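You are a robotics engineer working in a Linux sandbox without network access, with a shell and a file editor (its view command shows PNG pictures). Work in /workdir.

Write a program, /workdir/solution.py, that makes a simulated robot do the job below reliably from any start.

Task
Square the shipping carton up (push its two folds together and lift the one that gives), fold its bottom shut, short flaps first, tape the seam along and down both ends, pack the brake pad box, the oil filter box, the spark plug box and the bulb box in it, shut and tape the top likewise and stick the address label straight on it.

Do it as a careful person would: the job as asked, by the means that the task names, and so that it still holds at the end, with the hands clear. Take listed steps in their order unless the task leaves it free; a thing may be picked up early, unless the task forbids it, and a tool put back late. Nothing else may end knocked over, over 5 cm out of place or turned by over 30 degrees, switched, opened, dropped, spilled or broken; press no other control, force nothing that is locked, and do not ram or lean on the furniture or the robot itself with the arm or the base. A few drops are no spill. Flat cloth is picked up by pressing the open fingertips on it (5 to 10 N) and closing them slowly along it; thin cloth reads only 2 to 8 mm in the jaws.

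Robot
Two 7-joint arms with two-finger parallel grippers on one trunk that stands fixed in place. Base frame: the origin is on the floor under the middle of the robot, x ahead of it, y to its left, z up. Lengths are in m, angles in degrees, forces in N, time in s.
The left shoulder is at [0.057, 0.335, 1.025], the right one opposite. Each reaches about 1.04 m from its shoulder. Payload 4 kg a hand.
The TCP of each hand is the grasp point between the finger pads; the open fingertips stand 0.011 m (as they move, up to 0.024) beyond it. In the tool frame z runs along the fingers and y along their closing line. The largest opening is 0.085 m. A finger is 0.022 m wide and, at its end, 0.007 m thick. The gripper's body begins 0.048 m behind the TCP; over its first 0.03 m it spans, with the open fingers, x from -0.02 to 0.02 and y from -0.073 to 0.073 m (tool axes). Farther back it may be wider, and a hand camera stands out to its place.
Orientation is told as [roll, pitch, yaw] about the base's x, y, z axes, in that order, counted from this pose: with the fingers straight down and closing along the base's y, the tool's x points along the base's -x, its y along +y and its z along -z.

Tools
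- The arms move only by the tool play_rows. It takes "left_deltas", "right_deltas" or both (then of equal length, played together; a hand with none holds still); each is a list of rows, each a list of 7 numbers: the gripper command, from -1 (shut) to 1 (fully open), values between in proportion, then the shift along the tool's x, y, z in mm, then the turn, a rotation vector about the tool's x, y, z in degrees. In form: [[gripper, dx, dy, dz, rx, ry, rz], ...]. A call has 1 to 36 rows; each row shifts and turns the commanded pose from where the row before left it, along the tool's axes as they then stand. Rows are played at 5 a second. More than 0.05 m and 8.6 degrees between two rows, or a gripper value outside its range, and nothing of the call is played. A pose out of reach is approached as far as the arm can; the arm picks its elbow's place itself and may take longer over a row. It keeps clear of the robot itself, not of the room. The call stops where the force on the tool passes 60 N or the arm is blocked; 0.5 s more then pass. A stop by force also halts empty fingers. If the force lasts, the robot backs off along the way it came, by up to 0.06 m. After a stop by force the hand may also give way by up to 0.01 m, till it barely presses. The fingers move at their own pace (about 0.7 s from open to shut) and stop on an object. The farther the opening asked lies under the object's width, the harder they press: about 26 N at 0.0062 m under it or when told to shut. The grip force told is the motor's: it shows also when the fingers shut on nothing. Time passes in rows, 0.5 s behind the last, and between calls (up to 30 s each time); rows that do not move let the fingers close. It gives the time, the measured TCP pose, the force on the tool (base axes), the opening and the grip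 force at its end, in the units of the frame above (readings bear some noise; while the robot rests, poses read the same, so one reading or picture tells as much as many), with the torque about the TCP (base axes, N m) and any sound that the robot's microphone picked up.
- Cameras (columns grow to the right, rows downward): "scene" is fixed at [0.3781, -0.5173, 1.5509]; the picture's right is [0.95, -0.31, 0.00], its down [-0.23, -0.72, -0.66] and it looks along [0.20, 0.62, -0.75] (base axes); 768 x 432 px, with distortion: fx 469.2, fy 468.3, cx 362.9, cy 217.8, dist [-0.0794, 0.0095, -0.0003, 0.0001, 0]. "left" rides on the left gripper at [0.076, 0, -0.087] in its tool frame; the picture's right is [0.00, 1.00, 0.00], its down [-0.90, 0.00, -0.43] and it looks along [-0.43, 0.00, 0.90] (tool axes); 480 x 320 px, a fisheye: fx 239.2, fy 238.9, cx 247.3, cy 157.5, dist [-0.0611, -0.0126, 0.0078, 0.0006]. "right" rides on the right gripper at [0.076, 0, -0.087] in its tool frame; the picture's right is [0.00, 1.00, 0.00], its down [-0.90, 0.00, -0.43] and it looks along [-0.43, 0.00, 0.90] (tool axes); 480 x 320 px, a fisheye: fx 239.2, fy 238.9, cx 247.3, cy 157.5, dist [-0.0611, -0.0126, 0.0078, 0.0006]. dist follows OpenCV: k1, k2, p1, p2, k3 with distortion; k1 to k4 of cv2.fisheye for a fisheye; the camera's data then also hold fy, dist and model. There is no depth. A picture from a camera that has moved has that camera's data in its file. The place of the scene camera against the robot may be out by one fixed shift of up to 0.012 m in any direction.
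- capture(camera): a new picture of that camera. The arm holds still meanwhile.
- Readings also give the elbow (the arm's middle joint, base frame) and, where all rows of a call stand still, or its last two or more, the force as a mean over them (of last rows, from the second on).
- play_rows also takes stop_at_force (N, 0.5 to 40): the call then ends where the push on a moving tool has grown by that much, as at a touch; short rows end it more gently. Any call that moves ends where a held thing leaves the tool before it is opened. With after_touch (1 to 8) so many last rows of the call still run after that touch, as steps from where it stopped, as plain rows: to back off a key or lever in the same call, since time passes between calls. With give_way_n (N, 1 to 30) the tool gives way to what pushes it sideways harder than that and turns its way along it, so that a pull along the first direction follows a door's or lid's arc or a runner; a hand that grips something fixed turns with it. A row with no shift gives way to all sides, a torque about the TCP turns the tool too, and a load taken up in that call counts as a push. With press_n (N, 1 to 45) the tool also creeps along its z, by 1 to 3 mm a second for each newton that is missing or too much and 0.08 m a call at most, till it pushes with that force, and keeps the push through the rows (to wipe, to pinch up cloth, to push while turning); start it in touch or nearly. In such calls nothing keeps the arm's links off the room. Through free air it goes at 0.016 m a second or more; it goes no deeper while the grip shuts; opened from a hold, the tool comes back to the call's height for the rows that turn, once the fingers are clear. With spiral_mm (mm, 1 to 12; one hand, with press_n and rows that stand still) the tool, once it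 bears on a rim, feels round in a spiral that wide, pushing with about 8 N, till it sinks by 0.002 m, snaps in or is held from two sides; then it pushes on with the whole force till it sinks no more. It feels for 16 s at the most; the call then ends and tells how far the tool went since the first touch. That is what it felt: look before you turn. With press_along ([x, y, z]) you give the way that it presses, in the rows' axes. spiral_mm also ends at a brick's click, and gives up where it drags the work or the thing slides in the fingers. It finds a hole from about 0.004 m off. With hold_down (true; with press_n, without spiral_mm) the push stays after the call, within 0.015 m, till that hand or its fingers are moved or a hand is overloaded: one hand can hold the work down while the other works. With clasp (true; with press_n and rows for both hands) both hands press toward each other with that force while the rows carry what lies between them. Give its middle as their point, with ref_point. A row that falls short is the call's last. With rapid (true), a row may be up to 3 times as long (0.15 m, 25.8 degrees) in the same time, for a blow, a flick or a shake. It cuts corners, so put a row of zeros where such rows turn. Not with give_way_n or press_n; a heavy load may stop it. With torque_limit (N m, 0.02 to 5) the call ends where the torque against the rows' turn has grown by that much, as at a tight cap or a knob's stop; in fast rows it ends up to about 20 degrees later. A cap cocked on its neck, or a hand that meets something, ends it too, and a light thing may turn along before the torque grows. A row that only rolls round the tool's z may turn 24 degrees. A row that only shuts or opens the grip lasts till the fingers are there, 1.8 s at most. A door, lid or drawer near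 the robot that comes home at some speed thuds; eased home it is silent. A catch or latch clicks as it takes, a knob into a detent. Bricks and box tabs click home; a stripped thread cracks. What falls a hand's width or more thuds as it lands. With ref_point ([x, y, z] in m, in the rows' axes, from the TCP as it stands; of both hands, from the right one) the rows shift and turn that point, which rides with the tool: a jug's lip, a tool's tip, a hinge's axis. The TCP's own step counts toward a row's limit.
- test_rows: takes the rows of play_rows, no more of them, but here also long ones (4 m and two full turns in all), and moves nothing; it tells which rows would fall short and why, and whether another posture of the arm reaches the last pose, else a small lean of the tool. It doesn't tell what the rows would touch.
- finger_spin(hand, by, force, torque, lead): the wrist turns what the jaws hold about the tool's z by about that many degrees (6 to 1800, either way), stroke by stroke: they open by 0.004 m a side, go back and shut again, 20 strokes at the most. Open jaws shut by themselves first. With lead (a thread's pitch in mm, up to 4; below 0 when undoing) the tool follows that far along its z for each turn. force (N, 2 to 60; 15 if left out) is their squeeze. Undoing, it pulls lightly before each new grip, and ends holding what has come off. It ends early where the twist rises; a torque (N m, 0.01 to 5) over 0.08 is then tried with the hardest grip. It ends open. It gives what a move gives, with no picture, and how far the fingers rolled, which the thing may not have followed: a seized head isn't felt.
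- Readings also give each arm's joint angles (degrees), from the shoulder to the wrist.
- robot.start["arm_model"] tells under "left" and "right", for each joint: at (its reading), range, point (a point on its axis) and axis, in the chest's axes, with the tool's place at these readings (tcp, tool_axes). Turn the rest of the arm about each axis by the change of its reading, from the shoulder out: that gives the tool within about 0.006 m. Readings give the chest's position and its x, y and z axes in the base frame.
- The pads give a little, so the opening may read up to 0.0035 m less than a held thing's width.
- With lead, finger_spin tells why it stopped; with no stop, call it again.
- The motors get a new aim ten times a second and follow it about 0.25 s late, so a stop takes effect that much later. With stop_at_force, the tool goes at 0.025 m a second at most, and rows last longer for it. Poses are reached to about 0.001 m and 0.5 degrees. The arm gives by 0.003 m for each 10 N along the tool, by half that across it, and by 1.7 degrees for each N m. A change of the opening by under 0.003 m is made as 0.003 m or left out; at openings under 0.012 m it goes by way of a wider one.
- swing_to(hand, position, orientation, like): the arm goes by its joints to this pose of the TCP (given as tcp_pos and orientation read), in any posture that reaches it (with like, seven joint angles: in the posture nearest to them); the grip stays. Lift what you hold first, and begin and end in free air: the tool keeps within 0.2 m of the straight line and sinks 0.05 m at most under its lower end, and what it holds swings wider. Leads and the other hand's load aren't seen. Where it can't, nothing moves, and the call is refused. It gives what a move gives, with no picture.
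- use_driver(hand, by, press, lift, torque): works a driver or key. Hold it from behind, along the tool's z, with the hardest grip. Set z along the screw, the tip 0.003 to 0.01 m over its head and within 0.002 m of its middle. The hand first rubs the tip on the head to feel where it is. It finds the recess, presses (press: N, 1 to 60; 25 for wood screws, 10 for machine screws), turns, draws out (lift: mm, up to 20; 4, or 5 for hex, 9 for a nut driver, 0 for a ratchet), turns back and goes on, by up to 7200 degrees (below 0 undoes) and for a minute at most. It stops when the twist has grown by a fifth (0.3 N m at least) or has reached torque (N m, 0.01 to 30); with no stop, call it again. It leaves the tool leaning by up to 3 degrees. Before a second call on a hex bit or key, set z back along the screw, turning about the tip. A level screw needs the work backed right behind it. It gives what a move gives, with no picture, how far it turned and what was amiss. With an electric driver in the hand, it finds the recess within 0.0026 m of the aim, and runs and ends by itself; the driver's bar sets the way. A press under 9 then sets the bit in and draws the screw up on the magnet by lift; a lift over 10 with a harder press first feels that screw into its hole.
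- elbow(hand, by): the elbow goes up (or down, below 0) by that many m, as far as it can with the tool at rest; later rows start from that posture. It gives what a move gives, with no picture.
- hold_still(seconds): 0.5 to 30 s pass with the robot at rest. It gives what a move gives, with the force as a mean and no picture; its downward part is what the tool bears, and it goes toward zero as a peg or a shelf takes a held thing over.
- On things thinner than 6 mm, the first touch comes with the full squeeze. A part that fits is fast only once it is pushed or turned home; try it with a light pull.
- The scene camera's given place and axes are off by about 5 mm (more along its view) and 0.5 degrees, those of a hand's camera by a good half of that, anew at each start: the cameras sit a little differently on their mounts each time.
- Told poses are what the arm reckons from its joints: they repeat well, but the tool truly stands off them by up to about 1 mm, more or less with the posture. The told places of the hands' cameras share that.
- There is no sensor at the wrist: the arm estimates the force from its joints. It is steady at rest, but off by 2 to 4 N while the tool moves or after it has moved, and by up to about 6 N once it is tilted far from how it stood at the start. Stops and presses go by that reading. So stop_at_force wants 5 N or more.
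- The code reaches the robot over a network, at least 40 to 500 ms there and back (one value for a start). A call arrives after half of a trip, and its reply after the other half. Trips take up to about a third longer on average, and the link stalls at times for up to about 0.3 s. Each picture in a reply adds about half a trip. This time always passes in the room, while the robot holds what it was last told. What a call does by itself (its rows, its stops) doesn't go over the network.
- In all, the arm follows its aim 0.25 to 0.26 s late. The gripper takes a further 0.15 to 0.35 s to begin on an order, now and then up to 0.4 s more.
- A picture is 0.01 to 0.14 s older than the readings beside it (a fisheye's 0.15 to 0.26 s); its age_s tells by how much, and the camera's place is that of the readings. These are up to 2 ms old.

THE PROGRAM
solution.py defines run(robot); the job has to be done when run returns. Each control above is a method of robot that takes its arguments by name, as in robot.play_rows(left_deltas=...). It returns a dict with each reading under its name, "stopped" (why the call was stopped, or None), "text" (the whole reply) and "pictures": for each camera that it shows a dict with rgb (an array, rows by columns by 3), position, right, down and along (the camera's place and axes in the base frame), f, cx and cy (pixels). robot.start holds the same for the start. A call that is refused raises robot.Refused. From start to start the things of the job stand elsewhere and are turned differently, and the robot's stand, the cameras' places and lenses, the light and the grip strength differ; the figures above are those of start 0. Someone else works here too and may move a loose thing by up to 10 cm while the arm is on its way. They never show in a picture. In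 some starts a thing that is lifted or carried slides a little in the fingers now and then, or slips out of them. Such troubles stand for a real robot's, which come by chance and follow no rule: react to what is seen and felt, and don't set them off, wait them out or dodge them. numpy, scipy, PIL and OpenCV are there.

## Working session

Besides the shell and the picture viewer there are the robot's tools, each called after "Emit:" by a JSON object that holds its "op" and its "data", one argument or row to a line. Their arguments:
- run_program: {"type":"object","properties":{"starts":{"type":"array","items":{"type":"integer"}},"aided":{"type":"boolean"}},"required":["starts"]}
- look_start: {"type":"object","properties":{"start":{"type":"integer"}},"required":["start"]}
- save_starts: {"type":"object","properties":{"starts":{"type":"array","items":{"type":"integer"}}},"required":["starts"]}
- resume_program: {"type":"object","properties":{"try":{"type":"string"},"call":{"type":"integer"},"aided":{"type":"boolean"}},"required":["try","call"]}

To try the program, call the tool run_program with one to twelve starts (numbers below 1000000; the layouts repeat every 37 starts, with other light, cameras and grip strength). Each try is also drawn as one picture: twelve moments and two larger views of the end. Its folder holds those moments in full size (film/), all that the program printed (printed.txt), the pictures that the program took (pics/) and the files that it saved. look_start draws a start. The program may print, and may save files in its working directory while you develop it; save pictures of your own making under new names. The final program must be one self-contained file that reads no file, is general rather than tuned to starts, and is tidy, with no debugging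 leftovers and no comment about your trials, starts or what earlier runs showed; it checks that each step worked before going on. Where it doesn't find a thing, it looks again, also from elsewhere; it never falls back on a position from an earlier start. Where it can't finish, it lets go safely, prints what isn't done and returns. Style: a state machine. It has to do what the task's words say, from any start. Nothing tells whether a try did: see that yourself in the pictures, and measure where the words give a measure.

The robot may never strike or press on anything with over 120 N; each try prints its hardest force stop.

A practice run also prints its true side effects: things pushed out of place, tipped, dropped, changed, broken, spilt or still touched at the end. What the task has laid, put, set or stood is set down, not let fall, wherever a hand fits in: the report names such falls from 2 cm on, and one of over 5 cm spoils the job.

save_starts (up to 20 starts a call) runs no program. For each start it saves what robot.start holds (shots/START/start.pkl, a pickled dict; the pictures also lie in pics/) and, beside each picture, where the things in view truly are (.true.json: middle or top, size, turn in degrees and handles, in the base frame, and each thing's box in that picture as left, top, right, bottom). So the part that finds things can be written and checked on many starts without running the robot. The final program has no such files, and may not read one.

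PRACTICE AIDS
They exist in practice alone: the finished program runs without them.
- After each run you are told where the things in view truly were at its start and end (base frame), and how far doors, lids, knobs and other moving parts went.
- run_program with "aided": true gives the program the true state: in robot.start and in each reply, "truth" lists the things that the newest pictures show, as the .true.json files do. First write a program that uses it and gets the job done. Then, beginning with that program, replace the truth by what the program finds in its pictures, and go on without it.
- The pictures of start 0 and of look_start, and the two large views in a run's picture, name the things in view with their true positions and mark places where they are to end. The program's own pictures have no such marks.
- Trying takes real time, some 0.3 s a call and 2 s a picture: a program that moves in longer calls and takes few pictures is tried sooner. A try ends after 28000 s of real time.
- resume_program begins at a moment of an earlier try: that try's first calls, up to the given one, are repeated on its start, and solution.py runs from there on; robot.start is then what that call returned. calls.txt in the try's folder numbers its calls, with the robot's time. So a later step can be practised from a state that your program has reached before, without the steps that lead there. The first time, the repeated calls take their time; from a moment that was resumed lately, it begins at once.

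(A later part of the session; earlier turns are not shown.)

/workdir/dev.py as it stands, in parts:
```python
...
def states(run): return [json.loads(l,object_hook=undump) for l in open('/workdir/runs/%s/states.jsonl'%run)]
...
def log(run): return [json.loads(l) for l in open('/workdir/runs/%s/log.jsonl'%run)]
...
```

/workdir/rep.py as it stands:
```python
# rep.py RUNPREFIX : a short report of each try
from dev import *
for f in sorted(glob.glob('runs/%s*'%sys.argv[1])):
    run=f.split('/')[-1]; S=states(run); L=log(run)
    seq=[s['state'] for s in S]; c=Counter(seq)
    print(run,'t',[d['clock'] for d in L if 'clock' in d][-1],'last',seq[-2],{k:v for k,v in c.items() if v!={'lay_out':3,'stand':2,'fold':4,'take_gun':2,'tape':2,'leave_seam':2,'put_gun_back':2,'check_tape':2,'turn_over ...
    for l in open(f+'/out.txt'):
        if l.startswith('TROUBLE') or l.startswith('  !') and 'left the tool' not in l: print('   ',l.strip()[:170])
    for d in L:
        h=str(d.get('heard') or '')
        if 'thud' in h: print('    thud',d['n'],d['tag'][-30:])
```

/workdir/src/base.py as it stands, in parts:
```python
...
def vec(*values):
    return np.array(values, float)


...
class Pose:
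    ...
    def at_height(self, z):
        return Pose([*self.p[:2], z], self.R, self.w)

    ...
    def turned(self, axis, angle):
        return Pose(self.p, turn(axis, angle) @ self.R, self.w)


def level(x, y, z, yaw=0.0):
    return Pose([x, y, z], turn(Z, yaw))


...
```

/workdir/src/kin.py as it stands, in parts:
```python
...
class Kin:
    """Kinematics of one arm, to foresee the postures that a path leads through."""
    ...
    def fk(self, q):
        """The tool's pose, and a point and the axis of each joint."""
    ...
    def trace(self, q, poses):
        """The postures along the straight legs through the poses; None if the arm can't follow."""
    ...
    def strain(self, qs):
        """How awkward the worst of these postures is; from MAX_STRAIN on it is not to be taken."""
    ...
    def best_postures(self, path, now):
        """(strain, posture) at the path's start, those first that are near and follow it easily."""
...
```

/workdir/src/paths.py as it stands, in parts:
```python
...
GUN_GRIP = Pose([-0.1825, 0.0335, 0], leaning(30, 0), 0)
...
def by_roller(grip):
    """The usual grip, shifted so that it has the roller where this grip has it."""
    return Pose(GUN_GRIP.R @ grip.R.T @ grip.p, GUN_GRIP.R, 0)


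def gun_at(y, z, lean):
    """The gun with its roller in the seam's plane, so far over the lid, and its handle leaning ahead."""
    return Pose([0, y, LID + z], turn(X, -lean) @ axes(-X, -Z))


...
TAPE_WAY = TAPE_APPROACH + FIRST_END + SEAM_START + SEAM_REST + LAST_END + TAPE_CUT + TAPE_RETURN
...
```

Emit:
{"op": "run_program", "data": {
  "starts": [24,27,26,35,36,25,18,21],
  "aided": true
}}

```text
start 24: the program ran to its end; ended at 1078 s after 482 calls; force stops 0; side effects: none; picture: runs/063_start24/film.png
truly, at the start (base frame, m): brake pad box middle [0.5, 0.23, 0.755], turned -72.0 degrees; shipping carton inside top [0.572, 0.01, 0.818], turned -90.0 degrees; oil filter box middle [0.512, 0.354, 0.764], turned -104.0 degrees; spark plug box middle [0.615, 0.208, 0.753], turned -68.0 degrees; bulb box middle [0.612, 0.356, 0.759], turned -95.0 degrees; address label middle [0.725, 0.218, 0.815], turned -100.0 degrees; shipping carton back bottom flap middle [0.528, -0.14, 0.751], turned to 0.0 degrees (shut 90.0, open 0.0); shipping carton right bottom flap middle [0.532, -0.175, 0.744], turned to -0.0 degrees (shut 90.0, open 0.0); shipping carton back wall middle [0.614, -0.14, 0.751], turned to 178.0 degrees (shut 90.0, open 0.0); shipping carton right wall middle [0.614, -0.175, 0.744], turned to 2.0 degrees (shut 90.0, open 0.0); shipping carton front bottom flap middle [0.528, 0.01, 0.742], turned to 0.0 degrees (shut 90.0, open 0.0); shipping carton back top flap middle [0.701, -0.14, 0.751], turned to 0.0 degrees (shut 90.0, open 0.0); shipping carton right top flap middle [0.697, -0.175, 0.744], turned to -0.0 degrees (shut 90.0, open 0.0); shipping carton left bottom flap middle [0.532, 0.045, 0.748], turned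 to 0.0 degrees (shut 90.0, open 0.0); shipping carton left wall middle [0.615, 0.045, 0.748], turned to 2.0 degrees (shut 90.0, open 0.0); shipping carton front top flap middle [0.701, 0.01, 0.742], turned to 0.0 degrees (shut 90.0, open 0.0)
truly, at the end (base frame, m): shipping carton middle [0.622, -0.095, 0.79], turned -90.0 degrees; address label middle [0.583, -0.097, 0.84], turned 179.0 degrees; red tape gun middle [0.669, -0.396, 0.769], turned -18.0 degrees; shipping carton left top flap middle [0.546, -0.021, 0.834], turned to 90.0 degrees (shut 90.0, open 0.0); shipping carton right wall middle [0.544, -0.206, 0.79], turned to 89.8 degrees (shut 90.0, open 0.0); shipping carton right top flap middle [0.545, -0.168, 0.834], turned to 90.0 degrees (shut 90.0, open 0.0); shipping carton back top flap middle [0.507, -0.094, 0.838], turned to 90.2 degrees (shut 90.0, open 0.0); shipping carton front top flap middle [0.584, -0.094, 0.838], turned to 90.3 degrees (shut 90.0, open 0.0); shipping carton back wall middle [0.468, -0.094, 0.79], turned to 90.2 degrees (shut 90.0, open 0.0); label feeder middle [0.715, 0.219, 0.777], turned -100.0 degrees; polishing cloth middle [0.973, -0.451, 0.757], its own corners [[0.946, -0.309, 0.741], [0.953, -0.431, 0.741], [0.91, -0.571, 0.741], [1.068, -0.551, 0.741]], 33% lying open
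truly, parts that move: shipping carton back bottom flap turns from 90 (shut) to 0 (open) degrees: 0 at the start, 0 to 90.3 on the way, 90 at the end; shipping carton right bottom flap turns from 90 (shut) to 0 (open) degrees: -0 at the start, -0 to 95.3 on the way, 89.7 at the end; shipping carton back wall turns from 90 (shut) to 0 (open) degrees: 178 at the start, 46.9 to 178 on the way, 90.2 at the end; shipping carton right wall turns from 90 (shut) to 0 (open) degrees: 2 at the start, 2 to 133.1 on the way, 89.8 at the end; shipping carton front bottom flap turns from 90 (shut) to 0 (open) degrees: 0 at the start, 0 to 90.3 on the way, 90 at the end; shipping carton back top flap turns from 90 (shut) to 0 (open) degrees: 0 at the start, -1.5 to 90.3 on the way, 90.2 at the end; shipping carton right top flap turns from 90 (shut) to 0 (open) degrees: -0 at the start, -0 to 93.4 on the way, 90 at the end; shipping carton left bottom flap turns from 90 (shut) to 0 (open) degrees: 0 at the start, 0 to 104.5 on the way, 89.7 at the end
take_box: the oil filter box is not where it was

start 27: the program ran to its end; ended at 676 s after 296 calls; force stops 0; side effects: none; picture: runs/063_start27/film.png
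truly, at the start (base frame, m): shipping carton middle [0.615, 0.01, 0.742], turned -90.0 degrees; brake pad box middle [0.503, 0.173, 0.755], turned -166.0 degrees; shipping carton inside top [0.572, 0.01, 0.818], turned -90.0 degrees; oil filter box middle [0.507, 0.302, 0.764], turned -110.0 degrees; spark plug box middle [0.626, 0.233, 0.753], turned -80.0 degrees; bulb box middle [0.611, 0.362, 0.759], turned -93.0 degrees; address label middle [0.753, 0.24, 0.815], turned -104.0 degrees; shipping carton back bottom flap middle [0.528, -0.14, 0.751], turned to 0.0 degrees (shut 90.0, open 0.0); shipping carton front bottom flap middle [0.528, 0.01, 0.742], turned to 0.0 degrees (shut 90.0, open 0.0); shipping carton right bottom flap middle [0.532, -0.175, 0.744], turned to -0.0 degrees (shut 90.0, open 0.0); shipping carton left bottom flap middle [0.532, 0.045, 0.748], turned to 0.0 degrees (shut 90.0, open 0.0); shipping carton back wall middle [0.614, -0.14, 0.751], turned to 178.0 degrees (shut 90.0, open 0.0); shipping carton right wall middle [0.614, -0.175, 0.744], turned to 2.0 degrees (shut 90.0, open 0.0); shipping carton left wall middle [0.615, 0.045, 0.748], turned to 2.0 degrees (shut 90.0, open 0.0); label feeder middle [0.756, 0.239, 0.777], turned -104.0 degrees; shipping carton back top flap middle [0.701, -0.14, 0.751], turned to 0.0 degrees (shut 90.0, open 0.0)
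truly, at the end (base frame, m): shipping carton middle [0.579, -0.216, 0.864], turned -43.0 degrees; brake pad box middle [0.585, 0.124, 0.755], turned -165.0 degrees; oil filter box middle [0.507, 0.302, 0.764], turned -110.0 degrees; spark plug box middle [0.626, 0.233, 0.753], turned -80.0 degrees; bulb box middle [0.611, 0.362, 0.759], turned -93.0 degrees; address label middle [0.753, 0.24, 0.815], turned -104.0 degrees; shipping carton front bottom flap middle [0.599, -0.195, 0.937], turned to 49.1 degrees (shut 90.0, open 0.0); shipping carton back bottom flap middle [0.664, -0.125, 0.937], turned to 49.9 degrees (shut 90.0, open 0.0); shipping carton left bottom flap middle [0.578, -0.11, 0.91], turned to 87.0 degrees (shut 90.0, open 0.0); shipping carton right bottom flap middle [0.685, -0.21, 0.91], turned to 86.9 degrees (shut 90.0, open 0.0); shipping carton left wall middle [0.55, -0.084, 0.864], turned to 90.0 degrees (shut 90.0, open 0.0); shipping carton back wall middle [0.684, -0.104, 0.864], turned to 90.0 degrees (shut 90.0, open 0.0); shipping carton right wall middle [0.713, -0.236, 0.864], turned to 90.0 degrees (shut 90.0, open 0.0); shipping carton left top flap middle [0.55, -0.084, 0.782], turned to -0.0 degrees (shut 90.0, open 0.0); shipping carton front top flap middle [0.58, -0.216, 0.778], turned to 1.2 degrees (shut 90.0, open 0.0); shipping carton back top flap middle [0.683, -0.104, 0.778], turned to 1.3 degrees (shut 90.0, open 0.0)
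truly, parts that move: shipping carton back bottom flap turns from 90 (shut) to 0 (open) degrees: 0 at the start, 0 to 90.3 on the way, 49.9 at the end; shipping carton front bottom flap turns from 90 (shut) to 0 (open) degrees: 0 at the start, 0 to 90.1 on the way, 49.1 at the end; shipping carton right bottom flap turns from 90 (shut) to 0 (open) degrees: -0 at the start, -0 to 93 on the way, 86.9 at the end; shipping carton left bottom flap turns from 90 (shut) to 0 (open) degrees: 0 at the start, 0 to 104.1 on the way, 87 at the end; shipping carton back wall turns from 90 (shut) to 0 (open) degrees: 178 at the start, 47 to 178 on the way, 90 at the end; shipping carton right wall turns from 90 (shut) to 0 (open) degrees: 2 at the start, 2 to 133 on the way, 90 at the end; shipping carton left wall turns from 90 (shut) to 0 (open) degrees: 2 at the start, 2 to 133 on the way, 90 at the end; shipping carton back top flap turns from 90 (shut) to 0 (open) degrees: 0 at the start, 0 to 2.3 on the way, 1.3 at the end
square: something lies beside the folds
tape: the work is out of the right arm's reach
tape: the work is out of the right arm's reach
tape: the work is out of the right arm's reach
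tape: the work is out of the right arm's reach
tape: the work is out of the right arm's reach
tape: the work is out of the right arm's reach
Not done: the job from the step "fold" on.

start 26: the program ran to its end; ended at 930 s after 441 calls; force stops 0; side effects: none; picture: runs/063_start26/film.png
truly, at the start (base frame, m): shipping carton middle [0.561, -0.008, 0.742], turned -96.0 degrees; brake pad box middle [0.506, 0.241, 0.755], turned 26.0 degrees; shipping carton inside top [0.519, -0.003, 0.818], turned -96.0 degrees; oil filter box middle [0.514, 0.347, 0.764], turned -128.0 degrees; spark plug box middle [0.609, 0.183, 0.753], turned -67.0 degrees; bulb box middle [0.611, 0.342, 0.759], turned -103.0 degrees; address label middle [0.739, 0.279, 0.815], turned -93.0 degrees; shipping carton back bottom flap middle [0.46, -0.148, 0.751], turned to 0.0 degrees (shut 90.0, open 0.0); shipping carton right bottom flap middle [0.46, -0.183, 0.744], turned to -0.0 degrees (shut 90.0, open 0.0); shipping carton back wall middle [0.546, -0.157, 0.751], turned to 178.0 degrees (shut 90.0, open 0.0); shipping carton front bottom flap middle [0.475, 0.001, 0.742], turned to 0.0 degrees (shut 90.0, open 0.0); shipping carton left bottom flap middle [0.482, 0.036, 0.748], turned to 0.0 degrees (shut 90.0, open 0.0); shipping carton right wall middle [0.542, -0.192, 0.744], turned to 2.0 degrees (shut 90.0, open 0.0); shipping carton left wall middle [0.564, 0.027, 0.748], turned to 2.0 degrees (shut 90.0, open 0.0); label feeder middle [0.742, 0.278, 0.777], turned -93.0 degrees; shipping carton back top flap middle [0.632, -0.165, 0.751], turned to 0.0 degrees (shut 90.0, open 0.0)
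truly, at the end (base frame, m): shipping carton middle [0.62, -0.094, 0.79], turned -91.0 degrees; address label middle [0.581, -0.097, 0.84], turned 179.0 degrees; red tape gun middle [0.653, -0.4, 0.769], turned 21.0 degrees; shipping carton left top flap middle [0.544, -0.02, 0.834], turned to 90.0 degrees (shut 90.0, open 0.0); shipping carton back top flap middle [0.504, -0.093, 0.838], turned to 90.2 degrees (shut 90.0, open 0.0); shipping carton left wall middle [0.544, 0.018, 0.79], turned to 89.8 degrees (shut 90.0, open 0.0); shipping carton right wall middle [0.541, -0.205, 0.79], turned to 89.8 degrees (shut 90.0, open 0.0); shipping carton front top flap middle [0.582, -0.094, 0.838], turned to 90.3 degrees (shut 90.0, open 0.0); shipping carton right top flap middle [0.542, -0.167, 0.834], turned to 90.0 degrees (shut 90.0, open 0.0); shipping carton back wall middle [0.466, -0.093, 0.79], turned to 90.2 degrees (shut 90.0, open 0.0); label feeder middle [0.727, 0.279, 0.777], turned -93.0 degrees; polishing cloth middle [0.973, -0.451, 0.757], its own corners [[0.946, -0.309, 0.741], [0.953, -0.431, 0.741], [0.91, -0.571, 0.741], [1.068, -0.551, 0.741]], 33% lying open
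truly, parts that move: shipping carton back bottom flap turns from 90 (shut) to 0 (open) degrees: 0 at the start, 0 to 90.3 on the way, 90 at the end; shipping carton right bottom flap turns from 90 (shut) to 0 (open) degrees: -0 at the start, -0 to 95.3 on the way, 89.7 at the end; shipping carton back wall turns from 90 (shut) to 0 (open) degrees: 178 at the start, 47 to 178 on the way, 90.2 at the end; shipping carton front bottom flap turns from 90 (shut) to 0 (open) degrees: 0 at the start, 0 to 90.3 on the way, 90 at the end; shipping carton left bottom flap turns from 90 (shut) to 0 (open) degrees: 0 at the start, 0 to 103.9 on the way, 89.7 at the end; shipping carton right wall turns from 90 (shut) to 0 (open) degrees: 2 at the start, 2 to 133 on the way, 89.8 at the end; shipping carton left wall turns from 90 (shut) to 0 (open) degrees: 2 at the start, 2 to 133 on the way, 89.8 at the end; shipping carton back top flap turns from 90 (shut) to 0 (open) degrees: 0 at the start, -1.2 to 90.3 on the way, 90.2 at the end

start 35: the program ran to its end; ended at 1032 s after 431 calls; force stops 0; side effects: none; picture: runs/063_start35/film.png
truly, at the start (base frame, m): brake pad box middle [0.497, 0.213, 0.755], turned -27.0 degrees; shipping carton inside top [0.572, 0.01, 0.818], turned -90.0 degrees; oil filter box middle [0.525, 0.326, 0.764], turned -104.0 degrees; spark plug box middle [0.609, 0.19, 0.753], turned 81.0 degrees; bulb box middle [0.599, 0.313, 0.759], turned -98.0 degrees; address label middle [0.743, 0.211, 0.815], turned -107.0 degrees; shipping carton left bottom flap middle [0.532, 0.045, 0.748], turned to 0.0 degrees (shut 90.0, open 0.0); shipping carton back bottom flap middle [0.528, -0.14, 0.751], turned to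 0.0 degrees (shut 90.0, open 0.0); label feeder middle [0.746, 0.21, 0.777], turned -107.0 degrees; shipping carton front bottom flap middle [0.528, 0.01, 0.742], turned to 0.0 degrees (shut 90.0, open 0.0); shipping carton right bottom flap middle [0.532, -0.175, 0.744], turned to -0.0 degrees (shut 90.0, open 0.0); shipping carton left wall middle [0.615, 0.045, 0.748], turned to 2.0 degrees (shut 90.0, open 0.0)
truly, at the end (base frame, m): shipping carton middle [0.628, -0.125, 0.79], turned -90.0 degrees; address label middle [0.59, -0.128, 0.84], turned 178.0 degrees; red tape gun middle [0.65, -0.436, 0.769], turned -13.0 degrees; shipping carton left top flap middle [0.551, -0.05, 0.834], turned to 90.0 degrees (shut 90.0, open 0.0); shipping carton right wall middle [0.55, -0.236, 0.79], turned to 90.1 degrees (shut 90.0, open 0.0); shipping carton back top flap middle [0.512, -0.124, 0.838], turned to 90.2 degrees (shut 90.0, open 0.0); shipping carton right top flap middle [0.551, -0.198, 0.834], turned to 90.0 degrees (shut 90.0, open 0.0); shipping carton front top flap middle [0.59, -0.125, 0.838], turned to 90.3 degrees (shut 90.0, open 0.0); shipping carton back wall middle [0.474, -0.123, 0.79], turned to 89.9 degrees (shut 90.0, open 0.0); label feeder middle [0.733, 0.213, 0.777], turned -107.0 degrees; polishing cloth middle [0.973, -0.451, 0.757], its own corners [[0.946, -0.309, 0.741], [0.953, -0.431, 0.741], [0.91, -0.571, 0.741], [1.068, -0.551, 0.741]], 33% lying open
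truly, parts that move: shipping carton left bottom flap turns from 90 (shut) to 0 (open) degrees: 0 at the start, 0 to 104.8 on the way, 89.7 at the end; shipping carton back bottom flap turns from 90 (shut) to 0 (open) degrees: 0 at the start, 0 to 90.3 on the way, 90 at the end; shipping carton front bottom flap turns from 90 (shut) to 0 (open) degrees: 0 at the start, 0 to 90.3 on the way, 90 at the end; shipping carton right bottom flap turns from 90 (shut) to 0 (open) degrees: -0 at the start, -0 to 94.7 on the way, 89.7 at the end; shipping carton left wall turns from 90 (shut) to 0 (open) degrees: 2 at the start, 2 to 133.1 on the way, 90.1 at the end; shipping carton left top flap turns from 90 (shut) to 0 (open) degrees: 0 at the start, 0 to 108.8 on the way, 90 at the end; shipping carton front top flap turns from 90 (shut) to 0 (open) degrees: 0 at the start, -2.1 to 90.3 on the way, 90.3 at the end; shipping carton back wall turns from 90 (shut) to 0 (open) degrees: 178 at the start, 46.9 to 178 on the way, 89.9 at the end

start 36: the program ran to its end; ended at 870 s after 418 calls; force stops 0; side effects: none; picture: runs/063_start36/film.png
truly, at the start (base frame, m): shipping carton middle [0.573, 0.015, 0.742], turned -94.0 degrees; brake pad box middle [0.486, 0.195, 0.755], turned -101.0 degrees; shipping carton inside top [0.531, 0.018, 0.818], turned -94.0 degrees; oil filter box middle [0.536, 0.306, 0.764], turned -102.0 degrees; spark plug box middle [0.582, 0.203, 0.753], turned -176.0 degrees; bulb box middle [0.617, 0.34, 0.759], turned -80.0 degrees; address label middle [0.742, 0.281, 0.815], turned -100.0 degrees; shipping carton back bottom flap middle [0.476, -0.128, 0.751], turned to 0.0 degrees (shut 90.0, open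 0.0); shipping carton front bottom flap middle [0.487, 0.022, 0.742], turned to 0.0 degrees (shut 90.0, open 0.0); shipping carton left bottom flap middle [0.493, 0.056, 0.748], turned to 0.0 degrees (shut 90.0, open 0.0); shipping carton right bottom flap middle [0.478, -0.163, 0.744], turned to -0.0 degrees (shut 90.0, open 0.0); shipping carton back wall middle [0.562, -0.134, 0.751], turned to 178.0 degrees (shut 90.0, open 0.0); shipping carton left wall middle [0.576, 0.05, 0.748], turned to 2.0 degrees (shut 90.0, open 0.0); shipping carton right wall middle [0.56, -0.169, 0.744], turned to 2.0 degrees (shut 90.0, open 0.0); shipping carton back top flap middle [0.648, -0.14, 0.751], turned to 0.0 degrees (shut 90.0, open 0.0); shipping carton front top flap middle [0.659, 0.009, 0.742], turned to 0.0 degrees (shut 90.0, open 0.0)
truly, at the end (base frame, m): shipping carton middle [0.623, -0.069, 0.79], turned -91.0 degrees; address label middle [0.586, -0.073, 0.84], turned 180.0 degrees; red tape gun middle [0.676, -0.358, 0.769], turned 24.0 degrees; shipping carton left top flap middle [0.547, 0.005, 0.834], turned to 90.0 degrees (shut 90.0, open 0.0); shipping carton back top flap middle [0.508, -0.068, 0.838], turned to 90.2 degrees (shut 90.0, open 0.0); shipping carton right wall middle [0.545, -0.18, 0.79], turned to 89.7 degrees (shut 90.0, open 0.0); shipping carton right top flap middle [0.546, -0.142, 0.834], turned to 90.0 degrees (shut 90.0, open 0.0); shipping carton front top flap middle [0.585, -0.069, 0.838], turned to 90.3 degrees (shut 90.0, open 0.0); shipping carton back wall middle [0.47, -0.068, 0.79], turned to 90.3 degrees (shut 90.0, open 0.0); label feeder middle [0.73, 0.282, 0.777], turned -100.0 degrees; polishing cloth middle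 [0.973, -0.451, 0.757], its own corners [[0.946, -0.309, 0.741], [0.953, -0.431, 0.741], [0.91, -0.571, 0.741], [1.068, -0.551, 0.741]], 33% lying open
truly, parts that move: shipping carton back bottom flap turns from 90 (shut) to 0 (open) degrees: 0 at the start, 0 to 90.3 on the way, 90 at the end; shipping carton front bottom flap turns from 90 (shut) to 0 (open) degrees: 0 at the start, 0 to 90.3 on the way, 90 at the end; shipping carton left bottom flap turns from 90 (shut) to 0 (open) degrees: 0 at the start, 0 to 104.1 on the way, 89.7 at the end; shipping carton right bottom flap turns from 90 (shut) to 0 (open) degrees: -0 at the start, -0 to 96.3 on the way, 89.7 at the end; shipping carton back wall turns from 90 (shut) to 0 (open) degrees: 178 at the start, 46.6 to 178 on the way, 90.3 at the end; shipping carton left wall turns from 90 (shut) to 0 (open) degrees: 2 at the start, 2 to 133.4 on the way, 89.7 at the end; shipping carton right wall turns from 90 (shut) to 0 (open) degrees: 2 at the start, 2 to 133.4 on the way, 89.7 at the end; shipping carton back top flap turns from 90 (shut) to 0 (open) degrees: 0 at the start, -0.5 to 90.3 on the way, 90.2 at the end

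start 25: the program ran to its end; ended at 849 s after 418 calls; force stops 0; side effects: none; picture: runs/063_start25/film.png
truly, at the start (base frame, m): shipping carton middle [0.564, 0.03, 0.742], turned -100.0 degrees; brake pad box middle [0.499, 0.214, 0.755], turned -57.0 degrees; shipping carton inside top [0.523, 0.038, 0.818], turned -100.0 degrees; oil filter box middle [0.503, 0.337, 0.764], turned -108.0 degrees; spark plug box middle [0.619, 0.211, 0.753], turned -95.0 degrees; bulb box middle [0.591, 0.326, 0.759], turned -81.0 degrees; address label middle [0.754, 0.231, 0.815], turned -115.0 degrees; shipping carton back bottom flap middle [0.452, -0.101, 0.751], turned to 0.0 degrees (shut 90.0, open 0.0); shipping carton right bottom flap middle [0.45, -0.136, 0.744], turned to -0.0 degrees (shut 90.0, open 0.0); shipping carton back wall middle [0.537, -0.117, 0.751], turned to 178.0 degrees (shut 90.0, open 0.0); shipping carton front bottom flap middle [0.479, 0.046, 0.742], turned to 0.0 degrees (shut 90.0, open 0.0); shipping carton left bottom flap middle [0.49, 0.08, 0.748], turned to 0.0 degrees (shut 90.0, open 0.0); shipping carton right wall middle [0.531, -0.152, 0.744], turned to 2.0 degrees (shut 90.0, open 0.0); shipping carton left wall middle [0.571, 0.065, 0.748], turned to 2.0 degrees (shut 90.0, open 0.0); shipping carton back top flap middle [0.622, -0.133, 0.751], turned to 0.0 degrees (shut 90.0, open 0.0); shipping carton right top flap middle [0.612, -0.166, 0.744], turned to -0.0 degrees (shut 90.0, open 0.0)
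truly, at the end (base frame, m): shipping carton middle [0.624, -0.109, 0.79], turned -92.0 degrees; address label middle [0.588, -0.107, 0.84], turned 179.0 degrees; red tape gun middle [0.708, -0.44, 0.769], turned 27.0 degrees; shipping carton left top flap middle [0.55, -0.033, 0.834], turned to 90.0 degrees (shut 90.0, open 0.0); shipping carton back top flap middle [0.509, -0.105, 0.838], turned to 90.2 degrees (shut 90.0, open 0.0); shipping carton left wall middle [0.551, 0.005, 0.79], turned to 89.8 degrees (shut 90.0, open 0.0); shipping carton front top flap middle [0.586, -0.108, 0.838], turned to 90.3 degrees (shut 90.0, open 0.0); shipping carton back wall middle [0.471, -0.104, 0.79], turned to 90.2 degrees (shut 90.0, open 0.0); shipping carton right wall middle [0.544, -0.218, 0.79], turned to 89.8 degrees (shut 90.0, open 0.0); shipping carton right top flap middle [0.545, -0.18, 0.834], turned to 90.0 degrees (shut 90.0, open 0.0); polishing cloth middle [0.973, -0.451, 0.757], its own corners [[0.946, -0.309, 0.741], [0.953, -0.431, 0.741], [0.91, -0.571, 0.741], [1.068, -0.551, 0.741]], 33% lying open; label feeder middle [0.743, 0.235, 0.777], turned -115.0 degrees
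truly, parts that move: shipping carton back bottom flap turns from 90 (shut) to 0 (open) degrees: 0 at the start, 0 to 90.3 on the way, 90 at the end; shipping carton right bottom flap turns from 90 (shut) to 0 (open) degrees: -0 at the start, -0 to 92.9 on the way, 89.7 at the end; shipping carton back wall turns from 90 (shut) to 0 (open) degrees: 178 at the start, 46.8 to 178 on the way, 90.2 at the end; shipping carton front bottom flap turns from 90 (shut) to 0 (open) degrees: 0 at the start, 0 to 90.3 on the way, 90 at the end; shipping carton left bottom flap turns from 90 (shut) to 0 (open) degrees: 0 at the start, 0 to 104.1 on the way, 89.7 at the end; shipping carton right wall turns from 90 (shut) to 0 (open) degrees: 2 at the start, 2 to 133.2 on the way, 89.8 at the end; shipping carton left wall turns from 90 (shut) to 0 (open) degrees: 2 at the start, 2 to 133.2 on the way, 89.8 at the end; shipping carton back top flap turns from 90 (shut) to 0 (open) degrees: 0 at the start, -1.5 to 90.3 on the way, 90.2 at the end

start 18: the program ran to its end; ended at 898 s after 413 calls; force stops 0; side effects: none; picture: runs/063_start18/film.png
truly, at the start (base frame, m): shipping carton middle [0.564, -0.007, 0.742], turned -91.0 degrees; brake pad box middle [0.513, 0.201, 0.755], turned -81.0 degrees; shipping carton inside top [0.522, -0.007, 0.818], turned -91.0 degrees; oil filter box middle [0.539, 0.326, 0.764], turned -100.0 degrees; spark plug box middle [0.607, 0.196, 0.753], turned -68.0 degrees; bulb box middle [0.618, 0.354, 0.759], turned -82.0 degrees; address label middle [0.78, 0.266, 0.815], turned -82.0 degrees; shipping carton back bottom flap middle [0.476, -0.157, 0.751], turned to 0.0 degrees (shut 90.0, open 0.0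); shipping carton front bottom flap middle [0.477, -0.007, 0.742], turned to 0.0 degrees (shut 90.0, open 0.0); shipping carton left bottom flap middle [0.482, 0.028, 0.748], turned to 0.0 degrees (shut 90.0, open 0.0); shipping carton right bottom flap middle [0.48, -0.192, 0.744], turned to -0.0 degrees (shut 90.0, open 0.0); shipping carton back wall middle [0.562, -0.157, 0.751], turned to 178.0 degrees (shut 90.0, open 0.0); shipping carton left wall middle [0.564, 0.028, 0.748], turned to 2.0 degrees (shut 90.0, open 0.0); shipping carton right wall middle [0.562, -0.193, 0.744], turned to 2.0 degrees (shut 90.0, open 0.0); shipping carton back top flap middle [0.649, -0.158, 0.751], turned to 0.0 degrees (shut 90.0, open 0.0); shipping carton front top flap middle [0.65, -0.008, 0.742], turned to 0.0 degrees (shut 90.0, open 0.0)
truly, at the end (base frame, m): shipping carton middle [0.624, -0.116, 0.79], turned -91.0 degrees; address label middle [0.588, -0.118, 0.84], turned 178.0 degrees; red tape gun middle [0.677, -0.437, 0.769], turned -8.0 degrees; shipping carton left top flap middle [0.549, -0.041, 0.834], turned to 90.0 degrees (shut 90.0, open 0.0); shipping carton back top flap middle [0.509, -0.114, 0.838], turned to 90.2 degrees (shut 90.0, open 0.0); shipping carton right wall middle [0.545, -0.227, 0.79], turned to 89.8 degrees (shut 90.0, open 0.0); shipping carton front top flap middle [0.586, -0.116, 0.838], turned to 90.3 degrees (shut 90.0, open 0.0); shipping carton right top flap middle [0.546, -0.188, 0.834], turned to 90.0 degrees (shut 90.0, open 0.0); shipping carton back wall middle [0.471, -0.113, 0.79], turned to 90.2 degrees (shut 90.0, open 0.0); polishing cloth middle [0.973, -0.451, 0.757], its own corners [[0.946, -0.309, 0.741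], [0.953, -0.431, 0.741], [0.91, -0.571, 0.741], [1.068, -0.551, 0.741]], 33% lying open
truly, parts that move: shipping carton back bottom flap turns from 90 (shut) to 0 (open) degrees: 0 at the start, 0 to 90.3 on the way, 90 at the end; shipping carton front bottom flap turns from 90 (shut) to 0 (open) degrees: 0 at the start, 0 to 90.3 on the way, 90 at the end; shipping carton left bottom flap turns from 90 (shut) to 0 (open) degrees: 0 at the start, 0 to 104.5 on the way, 89.7 at the end; shipping carton right bottom flap turns from 90 (shut) to 0 (open) degrees: -0 at the start, -0 to 95.4 on the way, 89.7 at the end; shipping carton back wall turns from 90 (shut) to 0 (open) degrees: 178 at the start, 46.8 to 178 on the way, 90.2 at the end; shipping carton left wall turns from 90 (shut) to 0 (open) degrees: 2 at the start, 2 to 133.2 on the way, 89.8 at the end; shipping carton right wall turns from 90 (shut) to 0 (open) degrees: 2 at the start, 2 to 133.2 on the way, 89.8 at the end; shipping carton back top flap turns from 90 (shut) to 0 (open) degrees: 0 at the start, -1 to 90.3 on the way, 90.2 at the end

start 21: the program ran to its end; ended at 901 s after 442 calls; force stops 0; side effects: none; picture: runs/063_start21/film.png
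truly, at the start (base frame, m): shipping carton middle [0.566, 0.05, 0.742], turned -88.0 degrees; brake pad box middle [0.493, 0.21, 0.755], turned 176.0 degrees; shipping carton inside top [0.524, 0.048, 0.818], turned -88.0 degrees; oil filter box middle [0.501, 0.377, 0.764], turned -83.0 degrees; spark plug box middle [0.618, 0.226, 0.753], turned 116.0 degrees; bulb box middle [0.61, 0.362, 0.759], turned -80.0 degrees; address label middle [0.771, 0.314, 0.815], turned -92.0 degrees; shipping carton back bottom flap middle [0.484, -0.103, 0.751], turned to 0.0 degrees (shut 90.0, open 0.0); shipping carton front bottom flap middle [0.479, 0.047, 0.742], turned to 0.0 degrees (shut 90.0, open 0.0); shipping carton left bottom flap middle [0.482, 0.082, 0.748], turned to 0.0 degrees (shut 90.0, open 0.0); shipping carton right bottom flap middle [0.489, -0.138, 0.744], turned to -0.0 degrees (shut 90.0, open 0.0); shipping carton back wall middle [0.57, -0.1, 0.751], turned to 178.0 degrees (shut 90.0, open 0.0); label feeder middle [0.774, 0.314, 0.777], turned -92.0 degrees; shipping carton left wall middle [0.565, 0.085, 0.748], turned to 2.0 degrees (shut 90.0, open 0.0); shipping carton right wall middle [0.571, -0.136, 0.744], turned to 2.0 degrees (shut 90.0, open 0.0); shipping carton left top flap middle [0.647, 0.087, 0.748], turned to 0.0 degrees (shut 90.0, open 0.0)
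truly, at the end (base frame, m): shipping carton middle [0.619, -0.06, 0.79], turned -91.0 degrees; address label middle [0.583, -0.063, 0.84], turned 178.0 degrees; red tape gun middle [0.665, -0.356, 0.769], turned -16.0 degrees; shipping carton left top flap middle [0.544, 0.014, 0.834], turned to 90.0 degrees (shut 90.0, open 0.0); shipping carton right wall middle [0.541, -0.171, 0.79], turned to 89.8 degrees (shut 90.0, open 0.0); shipping carton right top flap middle [0.541, -0.133, 0.834], turned to 90.0 degrees (shut 90.0, open 0.0); shipping carton back top flap middle [0.504, -0.059, 0.838], turned to 90.2 degrees (shut 90.0, open 0.0); shipping carton left wall middle [0.544, 0.052, 0.79], turned to 89.8 degrees (shut 90.0, open 0.0); shipping carton front top flap middle [0.581, -0.06, 0.838], turned to 90.3 degrees (shut 90.0, open 0.0); shipping carton back wall middle [0.466, -0.058, 0.79], turned to 90.2 degrees (shut 90.0, open 0.0); polishing cloth middle [0.973, -0.401, 0.757], its own corners [[0.946, -0.259, 0.741], [0.953, -0.381, 0.741], [0.91, -0.521, 0.741], [1.068, -0.501, 0.741]], 33% lying open
truly, parts that move: shipping carton back bottom flap turns from 90 (shut) to 0 (open) degrees: 0 at the start, 0 to 90.3 on the way, 90 at the end; shipping carton front bottom flap turns from 90 (shut) to 0 (open) degrees: 0 at the start, 0 to 90.3 on the way, 90 at the end; shipping carton left bottom flap turns from 90 (shut) to 0 (open) degrees: 0 at the start, 0 to 105 on the way, 89.7 at the end; shipping carton right bottom flap turns from 90 (shut) to 0 (open) degrees: -0 at the start, -0 to 95 on the way, 89.7 at the end; shipping carton back wall turns from 90 (shut) to 0 (open) degrees: 178 at the start, 46.7 to 178 on the way, 90.2 at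 the end; shipping carton left wall turns from 90 (shut) to 0 (open) degrees: 2 at the start, 2 to 133.3 on the way, 89.8 at the end; shipping carton right wall turns from 90 (shut) to 0 (open) degrees: 2 at the start, 2 to 133.3 on the way, 89.8 at the end; shipping carton left top flap turns from 90 (shut) to 0 (open) degrees: 0 at the start, 0 to 110 on the way, 90 at the end
```

```bash
cd /workdir && python3 rep.py 063 | cut -c1-130 | uniq -f2 | grep -v "pack_box:"; for s in 24 26 35 36; do grep -A12 "# free_box" runs/063_start$s/out.txt | grep "see.*box" | cut -c1-150; grep -B3 "# free_box" runs/063_start$s/out.txt | grep "see.*box" | cut -c1-150; done; grep -v "^#" runs/063_start27/out.txt | head -32 | cut -c1-150
```

```text
063_start18 t 897.5 last tidy_up {'lay_out': 2}
063_start21 t 900.2 last tidy_up {'lay_out': 5}
063_start24 t 1077.5 last tidy_up {'take_box': 7, 'free_box': 2}
    TROUBLE 204 the oil filter box is not where it was [('take_box', 1484), ('close_in', 1185), ('expect', 1132)]
063_start25 t 848.4 last tidy_up {}
063_start26 t 929.4 last tidy_up {'take_box': 5}
063_start27 t 674.4 last check_tape {'lay_out': 5, 'square': 2, 'check_boxes': 2, 'fold': 7, 'take_gun': 6, 'tape': 6, 'put_gun_ba
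    ! 24 work:1610/state:1690/square:1352  row 2 (left hand): the force on the tool changed by as much as was asked; the commanded
    TROUBLE 24 something lies beside the folds [('square', 1353)]
    TROUBLE 134 the work is out of the right arm's reach [('tape', 1409), ('hold_gun_ready', 1243), ('reach', 370)]
063_start35 t 1031.4 last tidy_up {}
063_start36 t 869.7 last tidy_up {'lay_out': 2, 'take_box': 5}
   see 280 oil filter box [0.4869, 0.4396, 0.764, 73.0188] [0.05 0.05 0.05] 0.97 | true ([0.487, 0.44, 0.764], -107.0, 0, '')
   see 282 spark plug box [0.5842, 0.1955, 0.753, 115.8003] [0.08 0.03 0.03] 0.95 | true ([0.585, 0.196, 0.753], -64.0, 0, '')
   see 304 oil filter box [0.4868, 0.4393, 0.764, 72.941] [0.05 0.05 0.05] 0.97 | true ([0.487, 0.44, 0.764], -107.0, 0, '')
   see 317 oil filter box [0.4763, 0.4045, 0.764, 73.1497] [0.05 0.05 0.05] 0.97 | true ([0.477, 0.405, 0.764], -107.0, 0, '')
   see 266 oil filter box [0.4867, 0.4398, 0.764, 72.7791] [0.05 0.05 0.05] 0.97 | true ([0.487, 0.44, 0.764], -107.0, 0, '')
   see 268 spark plug box [0.614, 0.2087, 0.753, 112.6704] [0.08 0.03 0.03] 0.93 | true ([0.615, 0.208, 0.753], -68.0, 0, '')
   see 304 oil filter box [0.4868, 0.4393, 0.764, 72.941] [0.05 0.05 0.05] 0.97 | true ([0.487, 0.44, 0.764], -107.0, 0, '')
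   see 281 bulb box [0.5774, 0.3487, 0.761, 77.6204] [0.07 0.04 0.04] 0.9 | true ([0.578, 0.349, 0.759], -102.0, 0, '')
   see 268 bulb box [0.6101, 0.3421, 0.759, 77.0988] [0.07 0.04 0.04] 0.74 | true ([0.611, 0.342, 0.759], -103.0, 0, '')
   see 265 bulb box [0.5806, 0.3331, 0.761, 98.8921] [0.07 0.04 0.04] 0.88 | true ([0.581, 0.334, 0.759], -80.0, 0, '')
   see 253 bulb box [0.6169, 0.3408, 0.759, -80.8747] [0.07 0.04 0.04] 0.95 | true ([0.617, 0.34, 0.759], -80.0, 0, '')
   see 10 carton [0.615, -0.0644, 0.74, 0.0849] [1.5] 0.99 | true [0.6145, -0.065, 0.746] -0.3 lw=2
   astray 13 0.0
  ! 16 work:1610/state:1690/lay_out:1342 stopped in row 3 (right hand): the held thing left the tool
   see 20 carton [0.5558, -0.1045, 0.74, -0.2569] [1.61] 0.99 | true [0.5555, -0.1055, 0.746] -0.3 lw=2
   astray 23 0.0
  ! 24 work:1610/state:1690/square:1352  row 2 (left hand): the force on the tool changed by as much as was asked; the commanded pose now lies on the 
TROUBLE 24 something lies beside the folds [('square', 1353)]
   see 29 brake pad box [0.5856, 0.1246, 0.755, 15.1606] [0.09 0.05 0.03] 0.96 | true ([0.585, 0.124, 0.755], -165.0, 0, '')
   see 31 brake pad box [0.5856, 0.1253, 0.755, 15.4951] [0.09 0.05 0.03] 0.97 | true ([0.585, 0.124, 0.755], -165.0, 0, '')
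   see 33 oil filter box [0.5077, 0.3028, 0.764, 70.2167] [0.05 0.05 0.05] 0.97 | true ([0.507, 0.302, 0.764], -110.0, 0, '')
   see 35 spark plug box [0.6269, 0.2336, 0.753, 100.0743] [0.08 0.03 0.03] 0.96 | true ([0.626, 0.233, 0.753], -80.0, 0, '')
   see 37 bulb box [0.6108, 0.3631, 0.759, -93.4622] [0.07 0.04 0.04] 0.97 | true ([0.611, 0.362, 0.759], -93.0, 0, '')
   see 40 carton [0.5551, -0.1045, 0.74, -0.3113] [1.42] 0.99 | true [0.5555, -0.1055, 0.746] -0.3 lw=2
   astray 43 0.0
  ! 46 work:1610/state:1690/lay_out:1342 stopped in row 3 (right hand): the held thing left the tool
   see 50 carton [0.5527, -0.1342, 0.74, 0.1998] [1.62] 0.99 | true [0.552, -0.1355, 0.746] 0.0 lw=2
   astray 53 0.0
   see 65 brake pad box [0.5858, 0.1251, 0.755, 15.5524] [0.09 0.05 0.03] 0.97 | true ([0.585, 0.124, 0.755], -165.0, 0, '')
   see 67 oil filter box [0.5073, 0.3024, 0.764, 69.3077] [0.05 0.05 0.05] 0.97 | true ([0.507, 0.302, 0.764], -110.0, 0, '')
   see 69 spark plug box [0.6266, 0.234, 0.753, -79.9524] [0.08 0.03 0.03] 0.96 | true ([0.626, 0.233, 0.753], -80.0, 0, '')
   see 71 bulb box [0.6107, 0.3635, 0.759, -93.3248] [0.07 0.04 0.04] 0.95 | true ([0.611, 0.362, 0.759], -93.0, 0, '')
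   see 74 carton [0.5528, -0.1527, 0.74, 0.2713] [88.35] 0.92 | true [0.5525, -0.153, 0.819] 0.3 lw=88.6
   see 77 carton [0.5527, -0.1522, 0.8185, 0.1865] 90.0 0.88 | true [0.5525, -0.153, 0.819] 0.3 lw=88.6
  ! 83 work:1610/state:1690/stand:1371/roll:1214 stopped in row 5 (left hand): the held thing left the tool
   see 88 carton [0.5365, -0.1495, 0.8643, -0.0704] 180.0 0.77 | true [0.5365, -0.15, 0.864] 0.3 lw=90.8
   see 91 carton [0.5372, -0.1493, 0.8643, -0.3995] [0.24 2.47 1.56 2.8 ] 0.8 | true [0.5365, -0.15, 0.864] 0.3 lw=90.8
   see 109 carton [0.5324, -0.1519, 0.8643, 1.9913] [53.24 90.17 53.38 90.16] 0.86 | true [0.532, -0.1525, 0.864] 1.5 Kbf=51.3 fbf=51.3 ftf=1.3 lbf=87
   see 112 carton [0.5322, -0.1519, 0.8643, 1.8116] [52.9  90.13 52.61 90.31] 0.86 | true [0.532, -0.1525, 0.864] 1.5 Kbf=51.3 fbf=51.3 ftf=1.3 lbf=87
   see 121 carton [0.6325, -0.1594, 0.8643, 46.9346] [52.09 90.07 53.82 90.2 ] 0.84 | true [0.6315, -0.16, 0.864] 47.0 Kbf=49.9 fbf=49.1 ftf=1.2 lbf=8
   see 123 tape gun [0.7805, -0.5223, 0.769, -10.6716] 0.0 0.9 | true ([0.652, -0.446, 0.769], -11.0, 0, [[0.557, -0.444, 0.769]])
   astray 126 0.0
   grip 134 [0.6 0.  0. ] droop 4.6 0.88 roller err x 1 z 4 F 20.4
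```

```bash
cd /workdir && cat > t.py <<'E'
from dev import *
run='063_start27'; S=states(run); L=log(run)
k=Kin(S[0]['model'],'right')
for d in L:
    if 130<=d['n']<=136 and 'right_tcp_pos' in d: print(d['n'],d['name'],d['tag'][-30:],d['right_tcp_pos'],d['right_joint angles'])
q=vec(*[d for d in L if d['n']==133][0]['right_joint angles'])
C=level(0.6325,-0.1594,0.8643,46.93)
for droop in (0,4.6,13):
    g=by_roller(GUN_GRIP.turned(Y,-droop)); way=[C@gun_at(*s)@g for s in TAPE_WAY]; path=[way[0].at_height(1.17),*way]
    print('droop',droop,k.strain(k.trace(q,path)),[(round(s,1),p.round().astype(int).tolist()) for s,p in k.best_postures(path,q)[:3]])
    qq=q
    for st,p in zip([0]+TAPE_WAY,path):
        tr=k.trace(qq,[p])
        if tr is None: print('fail',st); break
        qq=tr[-1]
        if droop<5 and st and st[0]>0: print('  ',st,qq.round().astype(int),round(k.strain(tr),1),k.fk(qq)[1][3].round(2),k.fk(qq)[1][5].round(2))
print(k.lo,k.hi)
E
python3 t.py
```

```text
130 play_rows 90/take_gun:1399/lift_gun:1276 [0.6081, -0.4561, 1.05] [-6.0, 15.6, 10.4, 95.4, -7.9, 39.6, 9.3]
130 refused /tape:1405/hold_gun_ready:1243 [0.6081, -0.4561, 1.05] [-6.0, 15.6, 10.4, 95.4, -7.9, 39.6, 9.3]
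131 swing_to /tape:1405/hold_gun_ready:1243 [0.7308, -0.3518, 1.0708] [-17.0, 31.9, -8.5, 69.3, -22.4, 53.6, -54.0]
132 swing_to /tape:1405/hold_gun_ready:1243 [0.8038, -0.3198, 1.1702] [-29.1, 48.0, -28.9, 43.5, -35.5, 67.0, -117.6]
133 play_rows /tape:1405/hold_gun_ready:1243 [0.8049, -0.3201, 1.1692] [-28.8, 48.5, -28.7, 42.6, -35.4, 67.8, -118.4]
135 play_rows work:1613/recover:1588 [0.8049, -0.32, 1.1693] [-28.8, 48.5, -28.7, 42.6, -35.4, 67.8, -118.4]
136 play_rows work:1613/recover:1588 [0.8049, -0.3201, 1.1694] [-28.8, 48.5, -28.7, 42.5, -35.4, 67.8, -118.4]
droop 0 6.183715888289596 [(np.float64(6.2), [-29, 49, -30, 43, -34, 67, -118]), (np.float64(6.2), [-32, 50, -40, 43, -25, 65, -122]), (np.float64(6.2), [-34, 52, -50, 42, -15, 64, -126])]
   (0.01, 0, 18) [-49  31 -77 115 -62  -6 -66] 2.9 [ 0.19 -0.5   1.39] [ 0.39 -0.3   1.25]
   (0.06, 0, 33) [-35  33 -88 129 -51 -41 -76] 2.9 [ 0.23 -0.47  1.38] [ 0.29 -0.21  1.22]
   (0.108, 0, 50) [  5  32 -70 136 -54 -74 -82] 2.3 [ 0.28 -0.32  1.39] [ 0.2  -0.12  1.16]
   (0.1135, -0.011, 54) [ 16  36 -64 138 -53 -84 -83] 3.1 [ 0.3  -0.27  1.37] [ 0.18 -0.11  1.13]
   (0.1135, -0.03, 54) [ 18  40 -61 139 -51 -88 -86] 4.2 [ 0.31 -0.26  1.35] [ 0.18 -0.11  1.11]
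   (0.1135, -0.062, 54) [ 22  46 -57 140 -47 -94 -90] 6.2 [ 0.34 -0.23  1.32] [ 0.18 -0.11  1.08]
   (0.14, -0.062, 50) [ 21  44 -61 139 -51 -91 -91] 6.2 [ 0.33 -0.23  1.33] [ 0.17 -0.1   1.09]
   (0.21, -0.045, 30) [  0  34 -80 134 -59 -67 -92] 4.6 [ 0.29 -0.34  1.38] [ 0.19 -0.12  1.18]
   (0.17, 0.065, 45) [ -3  20 -84 126 -72 -63 -71] 3.5 [ 0.2  -0.35  1.42] [ 0.17 -0.09  1.24]
   (0.11, 0.068, 50) [-10  22 -83 129 -64 -61 -70] 3.5 [ 0.21 -0.37  1.42] [ 0.2  -0.12  1.22]
   (0.03, 0.068, 30) [-51  31 -99 117 -77 -28 -48] 3.6 [ 0.18 -0.5   1.39] [ 0.33 -0.24  1.29]
droop 4.6 10.647740741253733 []
   (0.01, 0, 18) [-53  32 -81 117 -66  -7 -61] 3.5 [ 0.18 -0.51  1.38] [ 0.38 -0.31  1.24]
   (0.06, 0, 33) [-39  34 -92 131 -52 -43 -74] 3.5 [ 0.23 -0.49  1.38] [ 0.28 -0.22  1.21]
   (0.108, 0, 50) [  4  31 -72 139 -54 -76 -83] 4.5 [ 0.27 -0.33  1.39] [ 0.19 -0.13  1.16]
   (0.1135, -0.011, 54) [ 15  36 -65 140 -54 -86 -85] 6.0 [ 0.3  -0.28  1.37] [ 0.17 -0.12  1.13]
   (0.1135, -0.03, 54) [ 18  40 -62 141 -52 -90 -87] 7.8 [ 0.31 -0.26  1.35] [ 0.17 -0.12  1.11]
   (0.1135, -0.062, 54) [ 22  46 -58 143 -48 -96 -92] 10.6 [ 0.34 -0.22  1.32] [ 0.17 -0.12  1.08]
   (0.14, -0.062, 50) [ 22  44 -62 142 -52 -93 -92] 10.6 [ 0.33 -0.23  1.33] [ 0.16 -0.11  1.09]
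   (0.21, -0.045, 30) [ -1  33 -82 136 -60 -68 -93] 8.3 [ 0.29 -0.35  1.38] [ 0.18 -0.13  1.18]
   (0.17, 0.065, 45) [ -7  20 -88 128 -73 -64 -72] 3.9 [ 0.19 -0.36  1.42] [ 0.16 -0.1   1.24]
   (0.11, 0.068, 50) [-14  22 -88 131 -64 -62 -71] 3.9 [ 0.2  -0.38  1.42] [ 0.19 -0.13  1.22]
   (0.03, 0.068, 30) [ -53   36 -105  119  -77  -34  -46] 3.5 [ 0.2  -0.53  1.37] [ 0.32 -0.25  1.29]
droop 13 22.65236119128417 []
[-175. -126. -175.    2. -175. -117. -175.] [175. 126. 175. 145. 175. 117. 175.]
```

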